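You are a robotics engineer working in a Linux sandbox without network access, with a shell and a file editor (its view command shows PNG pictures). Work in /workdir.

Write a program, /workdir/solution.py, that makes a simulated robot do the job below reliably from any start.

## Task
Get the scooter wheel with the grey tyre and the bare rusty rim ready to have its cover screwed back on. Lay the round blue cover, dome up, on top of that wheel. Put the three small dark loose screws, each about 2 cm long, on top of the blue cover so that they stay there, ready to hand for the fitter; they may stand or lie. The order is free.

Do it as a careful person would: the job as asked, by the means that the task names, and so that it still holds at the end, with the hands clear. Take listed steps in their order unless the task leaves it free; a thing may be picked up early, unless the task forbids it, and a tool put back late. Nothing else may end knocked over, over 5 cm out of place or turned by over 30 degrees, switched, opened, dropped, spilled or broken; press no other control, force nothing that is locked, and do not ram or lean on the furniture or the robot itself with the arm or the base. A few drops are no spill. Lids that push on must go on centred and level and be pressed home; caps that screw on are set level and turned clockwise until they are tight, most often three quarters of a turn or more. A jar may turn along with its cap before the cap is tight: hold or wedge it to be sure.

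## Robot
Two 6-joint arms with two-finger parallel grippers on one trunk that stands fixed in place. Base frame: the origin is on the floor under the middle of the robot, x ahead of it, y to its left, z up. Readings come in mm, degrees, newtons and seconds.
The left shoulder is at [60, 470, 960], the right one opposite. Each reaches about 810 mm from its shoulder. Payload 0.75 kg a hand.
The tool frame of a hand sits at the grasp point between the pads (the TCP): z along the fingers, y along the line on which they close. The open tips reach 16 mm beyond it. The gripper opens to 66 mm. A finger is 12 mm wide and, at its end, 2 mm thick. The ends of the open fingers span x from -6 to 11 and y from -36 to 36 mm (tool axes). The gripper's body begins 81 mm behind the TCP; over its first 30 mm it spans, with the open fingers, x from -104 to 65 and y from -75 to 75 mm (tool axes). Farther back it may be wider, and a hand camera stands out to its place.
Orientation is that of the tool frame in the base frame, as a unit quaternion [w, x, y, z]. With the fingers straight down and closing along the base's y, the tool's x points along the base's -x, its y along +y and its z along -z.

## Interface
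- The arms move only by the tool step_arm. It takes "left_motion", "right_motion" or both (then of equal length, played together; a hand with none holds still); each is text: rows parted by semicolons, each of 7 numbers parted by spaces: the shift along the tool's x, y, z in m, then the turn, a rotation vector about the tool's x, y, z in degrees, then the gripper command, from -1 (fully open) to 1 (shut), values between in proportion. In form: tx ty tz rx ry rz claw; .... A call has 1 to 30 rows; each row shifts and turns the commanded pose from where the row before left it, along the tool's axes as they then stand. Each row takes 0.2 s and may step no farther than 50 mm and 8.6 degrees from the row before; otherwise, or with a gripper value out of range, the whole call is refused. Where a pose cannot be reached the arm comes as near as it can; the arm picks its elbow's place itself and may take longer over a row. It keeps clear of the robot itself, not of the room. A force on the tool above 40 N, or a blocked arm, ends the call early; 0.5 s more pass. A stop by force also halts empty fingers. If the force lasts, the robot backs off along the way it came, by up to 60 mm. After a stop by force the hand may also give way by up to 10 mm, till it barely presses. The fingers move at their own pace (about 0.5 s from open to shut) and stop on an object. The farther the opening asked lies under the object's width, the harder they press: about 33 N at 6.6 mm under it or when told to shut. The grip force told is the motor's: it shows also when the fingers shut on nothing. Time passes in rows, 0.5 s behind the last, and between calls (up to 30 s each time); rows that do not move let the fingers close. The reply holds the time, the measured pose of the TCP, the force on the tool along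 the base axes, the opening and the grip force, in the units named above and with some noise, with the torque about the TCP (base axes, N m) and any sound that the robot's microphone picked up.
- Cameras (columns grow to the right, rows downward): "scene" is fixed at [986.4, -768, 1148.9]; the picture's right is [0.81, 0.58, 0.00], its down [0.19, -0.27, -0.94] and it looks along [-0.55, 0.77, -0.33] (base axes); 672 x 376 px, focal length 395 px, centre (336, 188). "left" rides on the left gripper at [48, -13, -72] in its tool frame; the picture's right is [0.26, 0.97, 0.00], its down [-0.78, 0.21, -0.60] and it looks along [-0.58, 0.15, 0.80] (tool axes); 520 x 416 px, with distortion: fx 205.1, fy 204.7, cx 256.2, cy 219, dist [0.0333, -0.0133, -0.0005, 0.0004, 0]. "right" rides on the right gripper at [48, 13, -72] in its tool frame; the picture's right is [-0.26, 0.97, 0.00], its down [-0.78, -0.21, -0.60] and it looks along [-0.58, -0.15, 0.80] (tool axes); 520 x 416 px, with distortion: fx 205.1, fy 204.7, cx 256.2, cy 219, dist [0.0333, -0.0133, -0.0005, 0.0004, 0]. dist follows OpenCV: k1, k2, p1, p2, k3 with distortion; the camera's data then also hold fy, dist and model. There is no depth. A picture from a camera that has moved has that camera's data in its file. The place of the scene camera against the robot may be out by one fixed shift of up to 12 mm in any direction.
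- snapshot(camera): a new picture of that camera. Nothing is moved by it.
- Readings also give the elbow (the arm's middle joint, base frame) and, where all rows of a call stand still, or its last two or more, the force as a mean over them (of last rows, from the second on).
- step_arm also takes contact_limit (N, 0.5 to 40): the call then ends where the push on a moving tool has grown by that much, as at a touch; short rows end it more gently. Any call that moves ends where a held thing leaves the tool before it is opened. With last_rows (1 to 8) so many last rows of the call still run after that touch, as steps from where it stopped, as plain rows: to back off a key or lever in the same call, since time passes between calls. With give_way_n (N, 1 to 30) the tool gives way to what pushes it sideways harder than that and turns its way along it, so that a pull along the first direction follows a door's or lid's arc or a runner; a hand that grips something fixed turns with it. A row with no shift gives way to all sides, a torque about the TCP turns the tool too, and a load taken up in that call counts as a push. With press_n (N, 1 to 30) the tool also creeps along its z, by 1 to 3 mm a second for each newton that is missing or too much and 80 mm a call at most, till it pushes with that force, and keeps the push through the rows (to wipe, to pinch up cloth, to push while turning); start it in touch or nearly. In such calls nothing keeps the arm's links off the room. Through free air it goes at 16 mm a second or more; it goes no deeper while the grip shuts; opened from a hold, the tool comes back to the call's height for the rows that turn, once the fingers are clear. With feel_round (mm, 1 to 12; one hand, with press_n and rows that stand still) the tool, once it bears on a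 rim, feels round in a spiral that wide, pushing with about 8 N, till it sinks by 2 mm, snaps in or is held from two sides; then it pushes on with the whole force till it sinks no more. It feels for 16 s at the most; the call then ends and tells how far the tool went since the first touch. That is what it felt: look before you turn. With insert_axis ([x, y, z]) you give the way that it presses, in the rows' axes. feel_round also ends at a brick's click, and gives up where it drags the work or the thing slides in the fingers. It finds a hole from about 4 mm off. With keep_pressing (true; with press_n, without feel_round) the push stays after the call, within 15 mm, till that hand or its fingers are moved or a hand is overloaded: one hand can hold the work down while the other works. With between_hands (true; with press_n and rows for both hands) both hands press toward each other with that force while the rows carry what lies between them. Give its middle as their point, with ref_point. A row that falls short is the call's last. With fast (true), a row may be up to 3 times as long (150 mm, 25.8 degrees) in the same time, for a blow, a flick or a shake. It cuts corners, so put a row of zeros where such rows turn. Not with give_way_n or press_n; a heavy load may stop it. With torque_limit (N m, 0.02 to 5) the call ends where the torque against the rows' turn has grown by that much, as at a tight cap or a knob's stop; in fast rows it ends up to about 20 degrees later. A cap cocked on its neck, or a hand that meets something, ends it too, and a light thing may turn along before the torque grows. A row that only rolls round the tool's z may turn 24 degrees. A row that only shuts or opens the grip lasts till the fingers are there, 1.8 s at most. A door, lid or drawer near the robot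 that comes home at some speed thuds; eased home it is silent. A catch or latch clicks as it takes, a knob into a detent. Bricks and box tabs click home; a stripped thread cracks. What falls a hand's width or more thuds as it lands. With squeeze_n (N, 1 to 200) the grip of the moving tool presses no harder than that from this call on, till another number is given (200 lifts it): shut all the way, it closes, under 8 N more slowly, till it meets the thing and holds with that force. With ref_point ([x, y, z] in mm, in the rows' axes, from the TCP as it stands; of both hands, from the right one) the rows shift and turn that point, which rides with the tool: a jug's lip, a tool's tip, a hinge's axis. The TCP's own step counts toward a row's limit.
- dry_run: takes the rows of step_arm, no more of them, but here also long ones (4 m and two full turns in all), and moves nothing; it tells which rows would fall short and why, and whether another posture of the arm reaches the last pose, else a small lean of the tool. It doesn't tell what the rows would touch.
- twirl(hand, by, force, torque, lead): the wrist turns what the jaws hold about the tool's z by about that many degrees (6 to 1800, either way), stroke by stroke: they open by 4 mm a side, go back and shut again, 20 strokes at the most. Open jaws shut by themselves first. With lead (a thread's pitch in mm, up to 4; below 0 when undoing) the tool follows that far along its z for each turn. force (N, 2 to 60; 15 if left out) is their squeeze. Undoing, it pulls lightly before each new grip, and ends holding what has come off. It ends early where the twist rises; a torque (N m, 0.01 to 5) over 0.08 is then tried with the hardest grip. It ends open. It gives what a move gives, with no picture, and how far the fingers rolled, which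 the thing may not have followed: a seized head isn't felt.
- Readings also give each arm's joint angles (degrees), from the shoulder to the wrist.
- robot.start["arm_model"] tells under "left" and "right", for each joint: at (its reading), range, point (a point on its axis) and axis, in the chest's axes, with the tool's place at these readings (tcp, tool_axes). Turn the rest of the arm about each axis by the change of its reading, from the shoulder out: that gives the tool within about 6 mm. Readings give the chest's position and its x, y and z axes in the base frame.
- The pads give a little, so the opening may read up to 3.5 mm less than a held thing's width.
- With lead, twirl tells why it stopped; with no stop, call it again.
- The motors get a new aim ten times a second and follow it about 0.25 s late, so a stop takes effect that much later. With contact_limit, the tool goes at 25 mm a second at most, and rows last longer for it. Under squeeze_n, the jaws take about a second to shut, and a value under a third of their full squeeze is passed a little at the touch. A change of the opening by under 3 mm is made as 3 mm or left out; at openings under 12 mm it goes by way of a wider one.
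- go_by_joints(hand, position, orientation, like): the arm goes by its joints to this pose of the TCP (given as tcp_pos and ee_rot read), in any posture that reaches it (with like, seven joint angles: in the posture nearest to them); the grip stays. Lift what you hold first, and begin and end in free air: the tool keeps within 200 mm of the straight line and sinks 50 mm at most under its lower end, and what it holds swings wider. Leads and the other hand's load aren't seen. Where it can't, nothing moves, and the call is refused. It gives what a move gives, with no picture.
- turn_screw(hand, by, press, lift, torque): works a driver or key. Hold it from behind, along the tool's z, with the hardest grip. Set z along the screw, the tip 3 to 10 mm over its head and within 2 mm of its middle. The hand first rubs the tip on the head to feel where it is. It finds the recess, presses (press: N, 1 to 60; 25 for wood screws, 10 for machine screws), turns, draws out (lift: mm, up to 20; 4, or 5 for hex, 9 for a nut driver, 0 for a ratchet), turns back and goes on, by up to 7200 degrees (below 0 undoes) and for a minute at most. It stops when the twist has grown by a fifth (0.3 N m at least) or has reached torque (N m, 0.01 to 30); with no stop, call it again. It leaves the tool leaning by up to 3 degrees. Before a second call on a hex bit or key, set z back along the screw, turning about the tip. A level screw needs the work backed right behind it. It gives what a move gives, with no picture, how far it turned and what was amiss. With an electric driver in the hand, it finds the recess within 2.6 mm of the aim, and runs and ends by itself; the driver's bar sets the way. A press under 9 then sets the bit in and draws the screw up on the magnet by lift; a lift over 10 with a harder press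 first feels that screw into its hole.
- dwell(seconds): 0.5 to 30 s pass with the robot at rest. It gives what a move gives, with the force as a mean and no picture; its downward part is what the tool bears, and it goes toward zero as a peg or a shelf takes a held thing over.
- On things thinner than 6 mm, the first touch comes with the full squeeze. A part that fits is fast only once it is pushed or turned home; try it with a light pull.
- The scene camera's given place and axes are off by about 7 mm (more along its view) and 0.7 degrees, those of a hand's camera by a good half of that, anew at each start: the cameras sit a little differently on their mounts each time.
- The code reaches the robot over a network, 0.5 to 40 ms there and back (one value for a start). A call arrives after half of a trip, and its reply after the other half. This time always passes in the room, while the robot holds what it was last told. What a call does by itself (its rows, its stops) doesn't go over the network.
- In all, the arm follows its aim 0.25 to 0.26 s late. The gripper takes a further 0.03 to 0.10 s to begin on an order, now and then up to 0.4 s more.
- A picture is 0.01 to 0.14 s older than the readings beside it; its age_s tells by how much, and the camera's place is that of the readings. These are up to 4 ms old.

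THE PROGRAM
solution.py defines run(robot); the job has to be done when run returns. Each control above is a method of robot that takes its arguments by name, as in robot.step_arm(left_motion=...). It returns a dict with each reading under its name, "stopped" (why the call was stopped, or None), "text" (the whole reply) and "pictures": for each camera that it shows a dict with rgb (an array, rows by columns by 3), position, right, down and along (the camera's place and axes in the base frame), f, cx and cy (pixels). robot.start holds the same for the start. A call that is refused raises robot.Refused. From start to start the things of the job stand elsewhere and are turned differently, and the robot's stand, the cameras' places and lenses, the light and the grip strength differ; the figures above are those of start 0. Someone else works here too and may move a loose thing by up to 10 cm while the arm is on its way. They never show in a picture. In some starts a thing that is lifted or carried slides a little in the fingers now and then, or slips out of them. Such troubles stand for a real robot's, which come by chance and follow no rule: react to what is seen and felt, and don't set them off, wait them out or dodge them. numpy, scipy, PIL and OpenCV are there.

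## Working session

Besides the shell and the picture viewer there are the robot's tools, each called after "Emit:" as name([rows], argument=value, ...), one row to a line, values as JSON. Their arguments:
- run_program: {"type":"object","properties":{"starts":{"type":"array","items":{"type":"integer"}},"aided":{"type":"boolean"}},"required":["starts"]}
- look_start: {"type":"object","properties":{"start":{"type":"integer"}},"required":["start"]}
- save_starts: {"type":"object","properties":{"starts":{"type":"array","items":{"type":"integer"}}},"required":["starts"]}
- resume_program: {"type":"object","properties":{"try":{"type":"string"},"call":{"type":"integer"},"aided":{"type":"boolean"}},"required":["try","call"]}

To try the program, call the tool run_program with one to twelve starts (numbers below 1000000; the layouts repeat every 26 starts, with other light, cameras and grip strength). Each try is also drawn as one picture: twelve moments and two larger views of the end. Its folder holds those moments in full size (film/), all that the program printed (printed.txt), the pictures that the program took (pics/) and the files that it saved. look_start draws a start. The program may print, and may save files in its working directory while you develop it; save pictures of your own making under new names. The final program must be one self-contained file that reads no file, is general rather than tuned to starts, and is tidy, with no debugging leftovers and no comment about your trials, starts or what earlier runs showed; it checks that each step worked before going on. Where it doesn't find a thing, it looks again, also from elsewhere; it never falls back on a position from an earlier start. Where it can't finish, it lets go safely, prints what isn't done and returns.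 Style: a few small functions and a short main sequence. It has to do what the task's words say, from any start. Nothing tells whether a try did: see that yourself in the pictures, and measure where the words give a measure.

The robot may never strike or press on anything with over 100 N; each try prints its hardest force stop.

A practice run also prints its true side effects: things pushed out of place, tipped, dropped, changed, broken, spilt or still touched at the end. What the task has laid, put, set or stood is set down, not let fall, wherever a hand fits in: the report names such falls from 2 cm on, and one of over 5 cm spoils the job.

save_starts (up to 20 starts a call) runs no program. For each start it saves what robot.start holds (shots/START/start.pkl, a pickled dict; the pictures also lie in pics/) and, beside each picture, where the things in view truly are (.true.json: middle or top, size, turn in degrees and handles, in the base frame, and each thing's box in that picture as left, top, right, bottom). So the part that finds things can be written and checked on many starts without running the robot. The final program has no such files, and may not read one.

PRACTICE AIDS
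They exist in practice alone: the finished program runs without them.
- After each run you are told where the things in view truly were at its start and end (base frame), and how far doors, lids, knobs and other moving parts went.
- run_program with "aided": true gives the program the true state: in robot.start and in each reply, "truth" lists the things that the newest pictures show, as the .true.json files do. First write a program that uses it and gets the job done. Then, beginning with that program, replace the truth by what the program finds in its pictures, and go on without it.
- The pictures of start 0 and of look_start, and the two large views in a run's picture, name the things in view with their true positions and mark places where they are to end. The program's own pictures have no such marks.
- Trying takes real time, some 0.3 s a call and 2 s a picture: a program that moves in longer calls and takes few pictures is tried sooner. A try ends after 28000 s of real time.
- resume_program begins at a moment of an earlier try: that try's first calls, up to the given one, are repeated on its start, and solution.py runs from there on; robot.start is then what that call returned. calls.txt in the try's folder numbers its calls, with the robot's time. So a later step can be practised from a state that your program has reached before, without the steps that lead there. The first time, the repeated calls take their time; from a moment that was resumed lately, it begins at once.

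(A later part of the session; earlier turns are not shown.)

Emit:
run_program(starts=[34,35,36,37,38,39,20,21], aided=true)

```text
start 34: the program ran to its end; ended at 391 s after 269 calls; force stops 1, the hardest at 40 N; side effects: none; picture: runs/020_start34/film.png
truly, at the start (base frame, mm): wheel cover middle [550.0, 290.0, 901.0], turned -90.0 degrees; scooter wheel middle [520.0, -20.0, 767.0], turned -90.0 degrees; cover screw middle [499.0, -310.0, 730.0], turned 95.0 degrees; cover screw middle [449.0, -332.0, 730.0], turned -154.0 degrees; cover screw middle [639.0, -358.0, 730.0], turned -125.0 degrees; spark plug middle [691.0, 601.0, 926.0], turned -90.0 degrees; old engine middle [736.0, 794.0, 852.0], turned -90.0 degrees
truly, at the end (base frame, mm): wheel cover middle [519.0, -17.0, 817.0], turned -72.0 degrees; scooter wheel middle [520.0, -20.0, 767.0], turned -90.0 degrees; cover screw middle [542.0, 20.0, 830.0], turned 152.0 degrees; screwdriver middle [774.0, 115.0, 865.0], turned 6.0 degrees; grease tin middle [550.0, 290.0, 809.0], turned -90.0 degrees; hammer middle [835.0, -127.0, 861.0], turned -93.0 degrees; spark plug middle [691.0, 601.0, 926.0], turned -90.0 degrees; brake drum middle [762.0, -341.0, 738.0], turned -90.0 degrees
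truly, parts that move: wheel axle turns from 0 (shut) to 360 (open) degrees: 0 at the start, 0 to 0 on the way, 0 at the end
TROUBLE the screw is not where it was seen
TROUBLE the right hand cannot reach [553.  27. 874.]
TROUBLE !! 389.5 stopped in row 3 (right hand): the force on the tool passed its limit at 40 N (the readings are from after the stop); the commanded pose is now the measured one []
Not done: stopped in row 3 (right hand): the force on the tool passed its limit at 40 N (the readings are from after the stop); the commanded pose is now the measured one

start 35: the program ran to its end; ended at 337 s after 251 calls; force stops 0; side effects: none; picture: runs/020_start35/film.png
truly, at the start (base frame, mm): wheel cover middle [500.0, 240.0, 901.0], turned -90.0 degrees; scooter wheel middle [470.0, -70.0, 767.0], turned -90.0 degrees; cover screw middle [490.0, -378.0, 730.0], turned -66.0 degrees; cover screw middle [407.0, -314.0, 730.0], turned 104.0 degrees; cover screw middle [521.0, -410.0, 730.0], turned 11.0 degrees; spark plug middle [641.0, 551.0, 926.0], turned -90.0 degrees; old engine middle [686.0, 744.0, 852.0], turned -90.0 degrees
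truly, at the end (base frame, mm): wheel cover middle [468.0, -67.0, 817.0], turned -79.0 degrees; scooter wheel middle [470.0, -70.0, 767.0], turned -90.0 degrees; cover screw middle [449.0, -101.0, 830.0], turned 137.0 degrees; spark plug middle [641.0, 551.0, 926.0], turned -90.0 degrees; grease tin middle [500.0, 240.0, 809.0], turned -90.0 degrees; clutch cover middle [456.0, -667.0, 740.0], turned -90.0 degrees
truly, parts that move: wheel axle turns from 0 (shut) to 360 (open) degrees: 0 at the start, 0 to 0 on the way, 0 at the end

start 36: the program ran to its end; ended at 319 s after 239 calls; force stops 0; side effects: none; picture: runs/020_start36/film.png
truly, at the start (base frame, mm): wheel cover middle [550.0, 340.0, 901.0], turned -90.0 degrees; scooter wheel middle [550.0, 28.0, 767.0], turned -179.0 degrees; cover screw middle [482.0, -218.0, 730.0], turned -174.0 degrees; cover screw middle [430.0, -220.0, 730.0], turned -90.0 degrees; cover screw middle [553.0, -302.0, 730.0], turned 107.0 degrees; grease tin middle [550.0, 340.0, 809.0], turned -90.0 degrees
truly, at the end (base frame, mm): wheel cover middle [547.0, 30.0, 817.0], turned -66.0 degrees; scooter wheel middle [550.0, 28.0, 767.0], turned -179.0 degrees; cover screw middle [530.0, -7.0, 829.0], turned 150.0 degrees; cover screw middle [517.0, 14.0, 829.0], turned -61.0 degrees; cover screw middle [515.0, 48.0, 830.0], turned 99.0 degrees; grease tin middle [550.0, 340.0, 809.0], turned -90.0 degrees; clutch cover middle [506.0, -567.0, 740.0], turned -90.0 degrees; spark plug middle [691.0, 651.0, 926.0], turned -90.0 degrees; clutch bell middle [509.0, -687.0, 740.0], turned -90.0 degrees
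truly, parts that move: wheel axle turns from 0 (shut) to 360 (open) degrees: 0 at the start, 0 to 0 on the way, 0 at the end

start 37: the program ran to its end; ended at 555 s after 367 calls; force stops 0; side effects: none; picture: runs/020_start37/film.png
truly, at the start (base frame, mm): wheel cover middle [550.0, 290.0, 901.0], turned -90.0 degrees; scooter wheel middle [520.0, -20.0, 767.0], turned -90.0 degrees; cover screw middle [469.0, -259.0, 730.0], turned 74.0 degrees; cover screw middle [403.0, -296.0, 730.0], turned -55.0 degrees; cover screw middle [542.0, -338.0, 730.0], turned 113.0 degrees; old engine middle [736.0, 794.0, 852.0], turned -90.0 degrees; spark plug middle [691.0, 601.0, 926.0], turned -90.0 degrees
truly, at the end (base frame, mm): wheel cover middle [519.0, -17.0, 817.0], turned -73.0 degrees; scooter wheel middle [520.0, -20.0, 767.0], turned -90.0 degrees; cover screw middle [495.0, -50.0, 829.0], turned 122.0 degrees; cover screw middle [540.0, 19.0, 830.0], turned -37.0 degrees; cover screw middle [486.0, -28.0, 829.0], turned 114.0 degrees; spark plug middle [691.0, 601.0, 926.0], turned -90.0 degrees; grease tin middle [550.0, 290.0, 809.0], turned -90.0 degrees; clutch cover middle [506.0, -617.0, 740.0], turned -90.0 degrees
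truly, parts that move: wheel axle turns from 0 (shut) to 360 (open) degrees: 0 at the start, 0 to 0 on the way, 0 at the end
TROUBLE the screw is not where it was seen
TROUBLE the right hand cannot reach [525. -71. 885.]

start 38: the program ran to its end; ended at 321 s after 241 calls; force stops 0; side effects: none; picture: runs/020_start38/film.png
truly, at the start (base frame, mm): wheel cover middle [500.0, 290.0, 901.0], turned -90.0 degrees; scooter wheel middle [470.0, -20.0, 767.0], turned -90.0 degrees; cover screw middle [516.0, -334.0, 730.0], turned 87.0 degrees; cover screw middle [405.0, -258.0, 730.0], turned 2.0 degrees; cover screw middle [578.0, -349.0, 730.0], turned 53.0 degrees; grease tin middle [500.0, 290.0, 809.0], turned -90.0 degrees; screwdriver middle [724.0, 115.0, 865.0], turned 6.0 degrees; hammer middle [786.0, -127.0, 861.0], turned -93.0 degrees; brake drum middle [712.0, -341.0, 738.0], turned -90.0 degrees
truly, at the end (base frame, mm): wheel cover middle [468.0, -17.0, 817.0], turned -75.0 degrees; scooter wheel middle [470.0, -20.0, 767.0], turned -90.0 degrees; cover screw middle [443.0, 0.0, 831.0], turned 64.0 degrees; cover screw middle [437.0, -33.0, 829.0], turned -54.0 degrees; cover screw middle [452.0, -58.0, 829.0], turned 149.0 degrees; spark plug middle [641.0, 601.0, 926.0], turned -90.0 degrees; grease tin middle [500.0, 290.0, 809.0], turned -90.0 degrees; clutch cover middle [456.0, -617.0, 740.0], turned -90.0 degrees; clutch bell middle [459.0, -736.0, 740.0], turned -90.0 degrees
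truly, parts that move: wheel axle turns from 0 (shut) to 360 (open) degrees: 0 at the start, 0 to 0 on the way, 0 at the end

start 39: the program ran to its end; ended at 335 s after 247 calls; force stops 0; side effects: none; picture: runs/020_start39/film.png
truly, at the start (base frame, mm): wheel cover middle [500.0, 240.0, 901.0], turned -90.0 degrees; scooter wheel middle [470.0, -70.0, 767.0], turned -90.0 degrees; cover screw middle [427.0, -352.0, 730.0], turned -173.0 degrees; cover screw middle [338.0, -335.0, 730.0], turned 9.0 degrees; cover screw middle [484.0, -396.0, 730.0], turned 143.0 degrees; spark plug middle [641.0, 551.0, 926.0], turned -90.0 degrees; old engine middle [686.0, 744.0, 852.0], turned -90.0 degrees
truly, at the end (base frame, mm): wheel cover middle [468.0, -68.0, 817.0], turned -78.0 degrees; scooter wheel middle [470.0, -70.0, 767.0], turned -90.0 degrees; cover screw middle [435.0, -43.0, 830.0], turned 62.0 degrees; cover screw middle [437.0, -79.0, 830.0], turned -63.0 degrees; cover screw middle [452.0, -110.0, 829.0], turned 169.0 degrees; spark plug middle [641.0, 551.0, 926.0], turned -90.0 degrees; grease tin middle [500.0, 240.0, 809.0], turned -90.0 degrees; clutch cover middle [456.0, -667.0, 740.0], turned -90.0 degrees; old engine middle [686.0, 744.0, 852.0], turned -90.0 degrees
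truly, parts that move: wheel axle turns from 0 (shut) to 360 (open) degrees: 0 at the start, 0 to 0 on the way, 0 at the end

start 20: the program ran to its end; ended at 336 s after 245 calls; force stops 0; side effects: none; picture: runs/020_start20/film.png
truly, at the start (base frame, mm): wheel cover middle [550.0, 290.0, 901.0], turned -90.0 degrees; scooter wheel middle [520.0, -20.0, 767.0], turned -90.0 degrees; cover screw middle [507.0, -259.0, 730.0], turned -145.0 degrees; cover screw middle [464.0, -262.0, 730.0], turned -2.0 degrees; cover screw middle [601.0, -334.0, 730.0], turned -113.0 degrees; old engine middle [736.0, 794.0, 852.0], turned -90.0 degrees; spark plug middle [691.0, 601.0, 926.0], turned -90.0 degrees
truly, at the end (base frame, mm): wheel cover middle [519.0, -17.0, 817.0], turned -72.0 degrees; scooter wheel middle [520.0, -20.0, 767.0], turned -90.0 degrees; cover screw middle [494.0, -59.0, 828.0], turned -44.0 degrees; cover screw middle [491.0, -36.0, 829.0], turned -51.0 degrees; cover screw middle [490.0, -4.0, 831.0], turned -112.0 degrees; grease tin middle [550.0, 290.0, 809.0], turned -90.0 degrees; spark plug middle [691.0, 601.0, 926.0], turned -90.0 degrees; clutch cover middle [506.0, -617.0, 740.0], turned -90.0 degrees
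truly, parts that move: wheel axle turns from 0 (shut) to 360 (open) degrees: 0 at the start, 0 to 0 on the way, 0 at the end

start 21: the program ran to its end; ended at 329 s after 243 calls; force stops 0; side effects: none; picture: runs/020_start21/film.png
truly, at the start (base frame, mm): wheel cover middle [600.0, 340.0, 901.0], turned -90.0 degrees; scooter wheel middle [570.0, 30.0, 767.0], turned -90.0 degrees; cover screw middle [563.0, -231.0, 730.0], turned -37.0 degrees; cover screw middle [511.0, -227.0, 730.0], turned -37.0 degrees; cover screw middle [651.0, -282.0, 730.0], turned -7.0 degrees
truly, at the end (base frame, mm): wheel cover middle [569.0, 33.0, 817.0], turned -66.0 degrees; scooter wheel middle [570.0, 30.0, 767.0], turned -90.0 degrees; cover screw middle [551.0, -8.0, 829.0], turned -28.0 degrees; cover screw middle [537.0, 15.0, 829.0], turned -57.0 degrees; cover screw middle [525.0, 51.0, 829.0], turned 74.0 degrees; grease tin middle [600.0, 340.0, 809.0], turned -90.0 degrees; clutch cover middle [556.0, -567.0, 740.0], turned -90.0 degrees
truly, parts that move: wheel axle turns from 0 (shut) to 360 (open) degrees: 0 at the start, 0 to 0 on the way, 0 at the end
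```

```bash
cd /workdir && ls && wc -l src/*.py && cat src/a_motion.py
```

```text
__pycache__
build.sh
dev
pics
runs
shots
solution.py
src
src_old1
src_old2
start0
  220 src/a_motion.py
  125 src/b_vision.py
   82 src/c_hand.py
  144 src/d_cover.py
  165 src/e_screws.py
  151 src/f_fetch.py
  887 total
from contextlib import suppress
from copy import copy
from dataclasses import dataclass, replace
from functools import lru_cache
from itertools import product

import cv2
import numpy as np
from scipy.optimize import least_squares
from scipy.spatial import KDTree
from scipy.spatial.transform import Rotation

UP = np.array([0.0, 0.0, 1.0])
DOWNWARD = [0, 0, 90, 0, 60, 0]  # joint angles of a posture with the fingers down
SIDEWAYS = [0, 20, 130, -50, -60, 90]  # and of one with the fingers level, one over the other


class Trouble(Exception):
    """A step could not be done."""


def check(condition, trouble):
    if not condition:
        raise Trouble(trouble)


def unit(v):
    return v / np.linalg.norm(v, axis=-1, keepdims=True)


def turn(vector):
    """Rotation matrix of a rotation vector in degrees."""
    return Rotation.from_rotvec(vector, degrees=True).as_matrix()


def turn_vector(matrix):
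    return Rotation.from_matrix(matrix).as_rotvec(degrees=True)


def heading(yaw):
    return np.array([np.cos(np.radians(yaw)), np.sin(np.radians(yaw)), 0.0])


def yaw_of(v):
    return np.degrees(np.arctan2(v[1], v[0]))


def attitude(yaw, lean=0.0, roll=0.0):
    """Tool axes with the fingers leaning from straight down toward the heading yaw."""
    return turn([0, 0, yaw]) @ turn([0, -lean, 0]) @ np.diag([-1.0, 1.0, -1.0]) @ turn([0, 0, roll])


class Arm:
    """One arm: its kinematics, and moves that make up for the friction in its joints."""

    JOINTS = [0, 1, 3, 4, 5, 6]
    # Degrees by which each joint stands beyond its command when it rises and when it falls.
    LAG = np.array([[-0.12, 0.3, 0.0, -0.1, -0.15, -0.1], [0.14, 2.2, 0.6, 0.1, 0.3, 0.1]])

    def __init__(self, robot, side):
        self.robot, self.side, self.reply = robot, side, robot.start
        model, chest = robot.start["arm_model"][side], np.array(robot.start["chest position"])
        self.rest, self.limits, points, axes = (np.array(model[k])[self.JOINTS] for k in ("at", "range", "point", "axis"))
        self.points, self.axes, self.shoulder = points + chest, unit(axes), points[1] + chest
        self.tool = np.array(model["tcp"]) + chest, Rotation.from_matrix(np.transpose(model["tool_axes"])).as_matrix()
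        self.lag, self.opening, self.aim = self.LAG.copy(), 66.0, self.rest - self.LAG.mean(0)
        self.offset = np.zeros(6)  # true joint angles less their readings

    def read(self, name):
        return np.array(self.reply[f"{self.side}_{name}"])

    def forward(self, q, offset=None):
        """Place and axes of the tool at the joint readings q, and their Jacobian."""
        angles = q - self.rest + (self.offset if offset is None else offset)
        R, t, axes, points = np.eye(3), np.zeros(3), [], []
        for axis, point, Q in zip(self.axes, self.points, turn(self.axes * angles[:, None])):
            axes.append(R @ axis)
            points.append(R @ point + t)
            t, R = t + R @ (point - Q @ point), R @ Q
        p = R @ self.tool[0] + t
        return p, R @ self.tool[1], np.vstack([np.radians(np.cross(axes, p - points)).T, np.transpose(axes)])

    def inverse(self, p, R, seed, offset=None):
        """Joint readings near seed for a pose, and whether they reach it."""
        q = np.array(seed, float)
        for _ in range(60):
            here, axes, jacobian = self.forward(q, offset)
            miss = np.r_[p - here, turn_vector(R @ axes.T)]
            if np.abs(miss[:3]).max() < 0.02 and np.abs(miss[3:]).max() < 0.1:
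                return q, True
            step = np.linalg.solve(jacobian.T @ jacobian + 0.003 * np.eye(6), jacobian.T @ miss)
            q = np.clip(q + step * min(1, 15 / (np.abs(step).max() + 1e-9)), self.limits[:, 0] + 3, self.limits[:, 1] - 3)
        return q, np.abs(miss[:3]).max() < 0.3 and np.abs(miss[3:]).max() < 1

    def solve(self, p, R, seed):
        q, reached = self.inverse(p, R, seed)
        check(reached, f"the {self.side} hand cannot reach {p.round()}")
        return q

    def reaches(self, p, R):
        """Whether a pose is in reach, with the wrist well bent."""
        q, reached = self.inverse(p, R, DOWNWARD)
        return reached and q[4] > 15 and abs(q[3]) < 95

    def joints(self):
        axes = Rotation.from_quat(np.roll(self.read("ee_rot"), -1)).as_matrix()
        return self.inverse(self.read("tcp_pos"), axes, self.read("joint angles")[self.JOINTS], 0)[0]

    def pose(self):
        return self.forward(self.joints())[:2]

    def arrive(self, reply, aim):
        self.reply = reply
        self.aim = self.joints() if reply["stopped"] else aim
        check(not reply["stopped"], reply["stopped"])

    def send(self, aims):
        """Command the joint angles, one set a row, in halves where a step is too long."""
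        aims, rows, at = list(aims), [], self.aim
        while aims:
            (was, axes, _), (p, R, _) = self.forward(at, 0), self.forward(aims[0], 0)
            shift, swing = axes.T @ (p - was), turn_vector(axes.T @ R)
            if np.linalg.norm(shift) > 48 or np.linalg.norm(swing) > 8.3:
                aims.insert(0, (at + aims[0]) / 2)
                continue
            rows.append(" ".join(f"{v:.6f}" for v in (*shift / 1000, *swing, 1 - self.opening / 33)))
            at = aims.pop(0)
            if len(rows) == 30 or not aims:
                self.arrive(self.robot.step_arm(**{self.side + "_motion": ";".join(rows)}), at)
                rows = []

    def follow(self, poses, learn=True):
        """Lead the tool through closely spaced poses, each joint commanded ahead by its lag."""
        q = turned = self.joints()
        lag, way, aims = q - self.aim, np.full(6, -1), []
        for p, R in poses:
            q = self.solve(p, R, q) if len(aims) == len(poses) - 1 else self.inverse(p, R, q)[0]
            moving = np.abs(q - turned) > 0.06
            way, turned = np.where(moving, q < turned, way), np.where(moving, q, turned)
            lag = np.where(way >= 0, self.lag[way, range(6)], lag)
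            aims.append(q - lag)
        self.send(aims + aims[-1:])
        now = self.joints()
        for j in np.flatnonzero((way >= 0) & learn):
            nominal = self.LAG[way[j], j]
            self.lag[way[j], j] = np.clip(lag[j] + 0.6 * (now[j] - q[j]), nominal - 1.5, nominal + 1.5)

    def move(self, p, R=None, pace=20.0, learn=True):
        """Straight move, by at most pace mm a row."""
        here, axes = self.pose()
        swing = np.zeros(3) if R is None else turn_vector(axes.T @ R)
        count = int(np.ceil(max(np.linalg.norm(p - here) / pace, np.linalg.norm(swing) / min(4, pace / 3), 1)))
        shares = np.arange(1, count + 1) / count
        shares = np.r_[shares[:-1], 1 - 0.4 / count, 1 - 0.1 / count, 1] if count > 1 else shares
        self.follow([(here + s * (p - here), axes @ turn(s * swing)) for s in shares], learn)

    def settle(self, p, R, within=1.0, pace=20.0):
        """Move, and correct until the tool is within that many mm."""
        for _ in range(8):
            self.move(p, R, pace)
            if np.linalg.norm(self.pose()[0] - p) < within:
                break

    def nudge(self, shift, rows):
        """Shift the command itself evenly, so that joints which are under way go on without a jerk."""
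        p, R, _ = self.forward(self.aim)
        step = self.solve(p + shift, R, self.aim) - self.aim
        self.send([self.aim + step * min(1, k / rows) for k in range(1, rows + 2)])

    def sink(self, p, R):
        """Come down the last few mm to p, without turning back."""
        self.move(p + UP, R, pace=2, learn=False)
        for _ in range(4):
            if self.pose()[0][2] < p[2] + 1:
                break
            self.nudge(np.clip(p - self.pose()[0], -3, 3) * [0.5, 0.5, 1], 2)

    def touch_down(self, p, R, depth=36):
        """Come down to p and on until something holds the tool up, then take the load off again."""
        self.move(p, R, pace=3, learn=False)
        heights, lag, free = [np.inf, self.pose()[0][2]], self.joints() - self.aim, self.read("contact_force")[2]
        for _ in range(0, depth, 3):
            self.nudge(-3 * UP, 3)
            heights.append(self.pose()[0][2])
            pressed = self.read("contact_force")[2] > free + 6
            if heights[-3] - heights[-1] < 2 or (pressed and heights[-2] - heights[-1] < 2):
                return self.send([(self.aim + self.joints() - lag) / 2, self.joints() - lag])
        raise Trouble(f"the {self.side} hand feels nothing under it")

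    def jump(self, p, R, seed):
        """Go through free air by the joints, into the posture nearest to seed."""
        aim = self.solve(p, R, seed) - self.lag.mean(0)
        p, R, _ = self.forward(aim, 0)
        self.arrive(self.robot.go_by_joints(hand=self.side, position=p.tolist(), like=np.insert(aim, 2, 0).tolist(),
                                            orientation=np.roll(Rotation.from_matrix(R).as_quat(), 1).tolist()), aim)

    def grip(self, opening, rows=4):
        """Set the fingers to an opening in mm."""
        self.opening = opening
        self.send([self.aim] * rows)

    def holds(self):
        return self.opening == 0 and 2 < self.read("finger_gap") < 25

    def rise(self, height):
        p = self.pose()[0]
        self.move(p + max(height - p[2], 0) * UP)

    def let_go(self):
        """Set down whatever the fingers hold, open them and draw them back."""
        p, R = self.pose()
        if self.holds():
            with suppress(Trouble):
                self.touch_down(p - 4 * UP, R, 200)
        self.grip(max(self.opening, 30))
        self.move(self.pose()[0] - 50 * R[:, 2], R, pace=8)

    def park(self):
        self.rise(self.shoulder[2] + 20)
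        self.jump(self.shoulder + [300, 0, 120], attitude(0), DOWNWARD)
```

```bash
cd /workdir && cat src/f_fetch.py && cat dev/spy.py dev/trace.py dev/sum.py build.sh
```

```text
# Points on the half-open fingers, and on the gripper's body and camera, in the tool frame.
FINGERS = np.array([[x * (5 + 0.19 * back), y * (17 + 0.47 * back), 16 - back]
                    for back, x, y in product(range(0, 98, 6), (-1, 1), (-1, 1))])
BODY = np.array([*product((-104, -60, -20, 65), range(-75, 76, 25), (-81, -111)), *product([65], (-10, 13, 36), [-58])])


def clearance(p, R, rim, others):
    """Room between the gripper and the tyre, the bench, the robot's own beam and other screws."""
    points = p + np.vstack([FINGERS, BODY]) @ R.T
    radius, height = np.linalg.norm((points - rim.centre)[:, :2], axis=1), points[:, 2] - rim.centre[2] + WHEEL_HEIGHT
    tyre = np.maximum(radius - np.interp(height, [0, 25], [200, 217]), height - 96)
    screws = [np.linalg.norm(points - end, axis=1).min() - 8 for other in others for end in other.ends()]
    return min(tyre.min(), height[len(FINGERS):].min(), points[:, 0].min() - 215, *screws)


def astride(screw, R, over):
    """Where the TCP is with the screw between the fingers, and their tips that far over the ground."""
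    along = (screw.height - over + 4.9 * R[2, 0]) / -R[2, 2]
    return screw.head + (along - 16) * R[:, 2] + 7 * abs(screw.axis @ R[:, 1]) * screw.axis * [1, 1, 0]


def first_in_reach(right, options, shifts):
    """The best of some scored poses that is in reach even when it is shifted."""
    for _, p, R in sorted(options, key=lambda option: -option[0]):
        if all(right.reaches(p + shift, R) for shift in shifts):
            return p, R
    raise Trouble("a screw or its place is out of reach")


def choose_grasp(right, screw, rim, others, failed):
    """Tool axes, upright if may be and unlike those that failed, with room round a screw and the fingers square to it."""
    natural, options = yaw_of(screw.head - right.shoulder), []
    for lean, swing in product(range(0, 53, 4), range(-120, 121, 10)):
        R = attitude(natural + swing, lean)
        room = min(clearance(astride(screw, R, 0), R, rim, others), 14)
        askew = np.interp(np.degrees(np.arcsin(abs(screw.axis @ R[:, 1]))), [0, 20, 45, 60, 75], [0, 2, 8, 22, 18])
        alike = sum(np.linalg.norm(turn_vector(R.T @ axes)) < 18 for axes in failed)
        cost = abs(swing) / 20 + abs(lean - 6) / 4 + askew + 5 * alike - 2 * screw.axis @ heading(natural + swing)
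        options.append((2 * room - cost, screw.head, R))
    ahead = heading(natural)
    return first_in_reach(right, options, (-15 * UP, 25 * ahead, -20 * ahead, 150 * UP + 20 * ahead))[1]


def approach(right, screw, R, rim):
    """Come down on a screw, looking again on the way, till the fingers feel the bench; returns the screw at that level."""
    right.opening = 30 + 8 * (screw.axis @ R[:, 1]) ** 2
    right.move(screw.head * [1, 1, 0] + (rim.centre[2] + 80) * UP, R)
    for over, reach in ((95, 16), (45, 12)):
        right.move(astride(screw, R, over), R)
        screw = pinpoint(right.look(), screw, reach)
        log("  hover", over, screw.likeness, truth=screw.head)
        check(screw.likeness > 0.53, "the screw is not where it was seen")
    right.move(astride(screw, R, 24), R, pace=6)
    right.touch_down(astride(screw, R, 11), R)
    p, axes = right.pose()
    higher = (p + finger_edges(right.opening, 0) @ axes.T)[..., 2].min() + screw.height - screw.head[2]
    log("  bench", higher, truth=screw.head)
    check(higher < 9, "something is in the way of the fingers")
    ray = screw.head - p - axes @ right.lens
    return replace(screw, head=screw.head + ray * higher / ray[2])


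def pick_screw(right, screw, R):
    """Bring the fingers round a screw by sight and take it; returns its two ends in the tool frame."""
    for reach in (14, 6, 5, 5, 5, 5):
        screw = pinpoint(right.look(), screw, reach)
        grasp = astride(screw, R, 8 if screw.stands() else 0.5)
        log("  align", screw.likeness, (grasp - right.pose()[0]) @ R, truth=screw.head)
        check(screw.likeness > 0.42, "the screw is not between the fingers")
        if np.all(np.abs((grasp - right.pose()[0]) @ R) < [2.2, 3.5, 2.5]):
            break
        right.settle(grasp + 7 * UP, R, 1.5, pace=6)
        right.sink(grasp, R)
    ends = (screw.ends() - right.pose()[0]) @ R * [1, 0, 1]
    right.grip(0, 6)
    log("  grip", right.read("finger_gap"), round(np.degrees(np.arcsin(screw.axis @ R[:, 1]))), truth=screw.head)
    right.move(right.pose()[0] - 25 * R[:, 2], R, pace=6)
    check(right.holds(), "the fingers missed the screw")
    if right.read("finger_gap") > 13:
        right.move(right.pose()[0] + 30 * R[:, 0] * [1, 1, 0], R, pace=6)
        raise Trouble("the screw is held end to end and has to be taken anew")
    return ends


def choose_place(right, ends, cover, taken):
    """Tool pose that lays the held screw on a clear part of the dome, its tip uphill so that it cannot roll down."""
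    natural, options, taken = yaw_of(cover.centre - right.shoulder), [], KDTree(taken)
    spots = on_cover(cover, level_grid(cover.centre, 45, 3).reshape(-1, 3))
    spots = spots[np.linalg.norm(spots - right.shoulder, axis=1) < 735]
    for lean, swing in product(range(0, 49, 8), range(-100, 101, 10)):
        R = attitude(natural + swing, lean)
        head, tip = ends @ R.T
        ahead = heading(yaw_of(tip - head))
        room = np.minimum(taken.query(spots - 7 * ahead)[0], taken.query(spots + 8 * ahead)[0] + 4)
        scores = np.minimum(room, 19) - 0.35 * np.linalg.norm((spots + 32 * ahead - cover.centre)[:, :2], axis=1)
        p = spots[scores.argmax()] - (head + tip) / 2 * [1, 1, 0] - min(head[2] - 6, tip[2] - 3) * UP
        options.append((scores.max() - abs(head[2] - tip[2] - 5) - abs(swing) / 25, p, R))
    return first_in_reach(right, options, (-5 * UP, 50 * UP))


def set_screw(right, p, R):
    """Carry the held screw to that pose, lower it until the cover bears it, and let go."""
    right.rise(p[2] + 45)
    for above in (45, 22):
        right.move(p + above * UP, R)
        check(right.holds(), "the screw has slipped out")
    right.touch_down(p + 9 * UP, R)
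    log("  down", right.pose()[0] - p, right.read("finger_gap"), p, round(yaw_of(R[:, 2] - R[:, 0])), round(np.degrees(np.arccos(-R[2, 2]))), right.joints()[3:], truth=p)
    right.grip(max(right.read("finger_gap") + 4, 13.5), 3)
    right.grip(right.opening + 6.5, 3)
    right.move(right.pose()[0] + 25 * UP, R, pace=5)
    log("  left", truth=p)


def bring_screws(right, rim, cover):
    """Bring screws from the bench until three are seen on the cover."""
    bare, taken = inspect_cover(right, cover)
    misses, brought, count = [], 0, 0
    while min(brought, count) < 3 and brought + len(misses) < 12 and (loose := loose_screws(right, rim, misses)):
        screw, others, R = loose[0], [other for other in loose[1:] if other.likeness > 0.5], np.eye(3)
        try:
            R = choose_grasp(right, screw, rim, others, [axes for head, axes in misses if np.linalg.norm(head - screw.head) < 25])
            log(" grasp", round(yaw_of(-R[:, 0])), round(np.degrees(np.arccos(-R[2, 2]))), clearance(astride(screw, R, 0), R, rim, others))
            ends = pick_screw(right, approach(right, screw, R, rim), R)
            set_screw(right, *choose_place(right, ends, cover, taken))
            brought += 1
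        except Trouble as trouble:
            log("TROUBLE", trouble)
            misses.append((screw.head, R))
            right.let_go()
        right.rise(rim.centre[2] + 80)
        maps, taken = inspect_cover(right, cover)
        count = count_screws(maps, bare)
    check(count >= 3, f"only {count} of the three screws are seen on the cover")


def run(robot):
    left, right = Hand(robot, "left"), Hand(robot, "right")
    try:
        rim = survey_wheel(right)
        cover = cover_wheel(left, right, rim)
        bring_screws(right, rim, replace(cover, centre=cover.centre * [1, 1, 0] + rim.centre[2] * UP, normal=UP))
    except (Trouble, robot.Refused) as trouble:
        print("Not done:", trouble)
    for hand in (left, right):
        with suppress(Trouble, robot.Refused):
            if hand.holds():
                hand.let_go()
            hand.park()


# ---- practice-only recorder
import pickle, resource
LOG=[]
def keep(e):
    with open('log.pkl','ab') as f: pickle.dump(e,f)
    LOG.append({k:v for k,v in e.items() if k!='pic'})
class Spy:
    def __init__(s,robot): s._r=robot; s.start=robot.start; s.Refused=robot.Refused; s.last=robot.start; keep(dict(tag='start',r=robot.start))
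    def __getattr__(s,name):
        def call(**kw):
            r=getattr(s._r,name)(**kw)
            if name=='snapshot': keep(dict(tag='snap',hand=kw['camera'],r={**s.last,'pictures':None},pic=r['pictures'][kw['camera']],truth=r.get('truth')))
            elif name!='dry_run':
                s.last=r; keep(dict(tag=name,kw=kw,r=r))
                odd=[l[:90] for l in r['text'].split('\n') if 'so far' not in l and l!=r['stopped'] and any(w in l for w in ('reach','sound','stop','slip','left the','heard'))]
                if odd or r['stopped']: log('TROUBLE','!!',r['time'],r['stopped'],odd)
            return r
        return call
def things(r,name): return [np.array(x['centre']) for x in r['truth'] if x['name']==name]
_run=globals().get('run')
def run(robot):
    np.set_printoptions(precision=1,suppress=True,linewidth=200)
    (globals().get('experiment') or _run)(Spy(robot))
    log('MB',resource.getrusage(resource.RUSAGE_SELF).ru_maxrss//1024,'cpu',resource.getrusage(resource.RUSAGE_SELF).ru_utime)
def last_truth(name):
    last=next(e for e in LOG[::-1] if e['tag'] not in ('snap','note'))['r']
    return [t for t in last.get('truth') or [] if t['name']==name]
def log(*a,truth=None):
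    if isinstance(truth,str): T=last_truth(truth)
    elif truth is not None: T=sorted(last_truth('cover screw'),key=lambda t:np.linalg.norm(t['centre']-truth))[:1]
    else: T=[]
    w=[*[round(float(x),2) if isinstance(x,(float,np.floating)) else x for x in a],*[f"| {[int(c) for c in t['centre']]} tilt {t['tilt']} yaw {t['yaw']}" for t in T]]
    with open('log.txt','a') as f: print(f'[{len(LOG)}]',*w,file=f)
    if a[0]=='TROUBLE': print(*w)
def note(what,hand,*a): keep(dict(tag='note',what=what,offset=hand.offset.copy(),lens=hand.lens.copy(),a=[x.centre if isinstance(x,Disc) else x for x in a]))
def true_distance(p):
    T=[]
    for e in LOG[::-1][:40]:
        T+=[t['centre'] for t in e.get('truth') or [] if t['name']=='cover screw']
    return int(min([np.linalg.norm((np.array(c)-p)[:2]) for c in T],default=-1))
exec(open('/workdir/dev/load.py').read())
def trace(run,a=None,b=None,side='right',name='cover screw'):
    L,S=snaps(run); was=None
    if a is None:
        a=next(i for i,e in enumerate(L) if any(t['name']==name and t['tilt']>20 for t in (e.get('r') or {}).get('truth') or [])); b=a+1; a-=8
    for i in range(a,b):
        e=L[i]
        if e['tag'] in('snap','note'): continue
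        r=e['r']; T=[(*[int(x) for x in t['centre']],t['tilt']) for t in r.get('truth') or [] if t['name']==name]
        print(i,r['time'],e['tag'][:4],e.get('kw',{}).get(side+'_motion','').count(';')+1,np.array(r[side+'_tcp_pos']),np.array(r[side+'_joint angles'])[[0,1,3,4,5,6]].round(),r[side+'_finger_gap'],r['stopped'] or '',T if T!=was else ''); was=T
if __name__=='__main__':
    for run in sys.argv[1:]: print(run); trace(run)
"""true end state of every try of a run, from the newest truth of each picture"""
exec(open('/workdir/dev/load.py').read())
import os,re
for d in sorted(glob.glob(f'/workdir/runs/{sys.argv[1]}_*'),key=lambda d:int(d.split('start')[-1])):
    run=os.path.basename(d); L,S=snaps(run); W=things(L[0]['r'],'scooter wheel')[0]
    T=[e.get('truth') or (e.get('r') or {}).get('truth') or [] for e in L if e['tag']!='note']
    C=[t for x in T for t in x if t['name']=='wheel cover'][-1]
    best=next(([np.array(t['centre']) for t in x if t['name']=='cover screw' and t['centre'][2]>812] for x in T[::-1][:12] if sum(t['name']=='cover screw' and t['centre'][2]>812 for t in x)==3),[])
    txt=open(d+'/log.txt').read(); oc=re.findall(r'on cover (.*)',txt)[-2:]
    print(run,'cover',(np.array(C['centre'])-W-[0,0,50]).astype(int),'r',[int(np.linalg.norm((b-C['centre'])[:2])) for b in best] or 'NOT 3',*oc,'troubles',txt.count('TROUBLE'),'t',int(L[-1]['r']['time']))
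#!/bin/bash
cd /workdir; cat src/[a-y]*.py $1 dev/spy.py > solution.py; python -m py_compile solution.py
```

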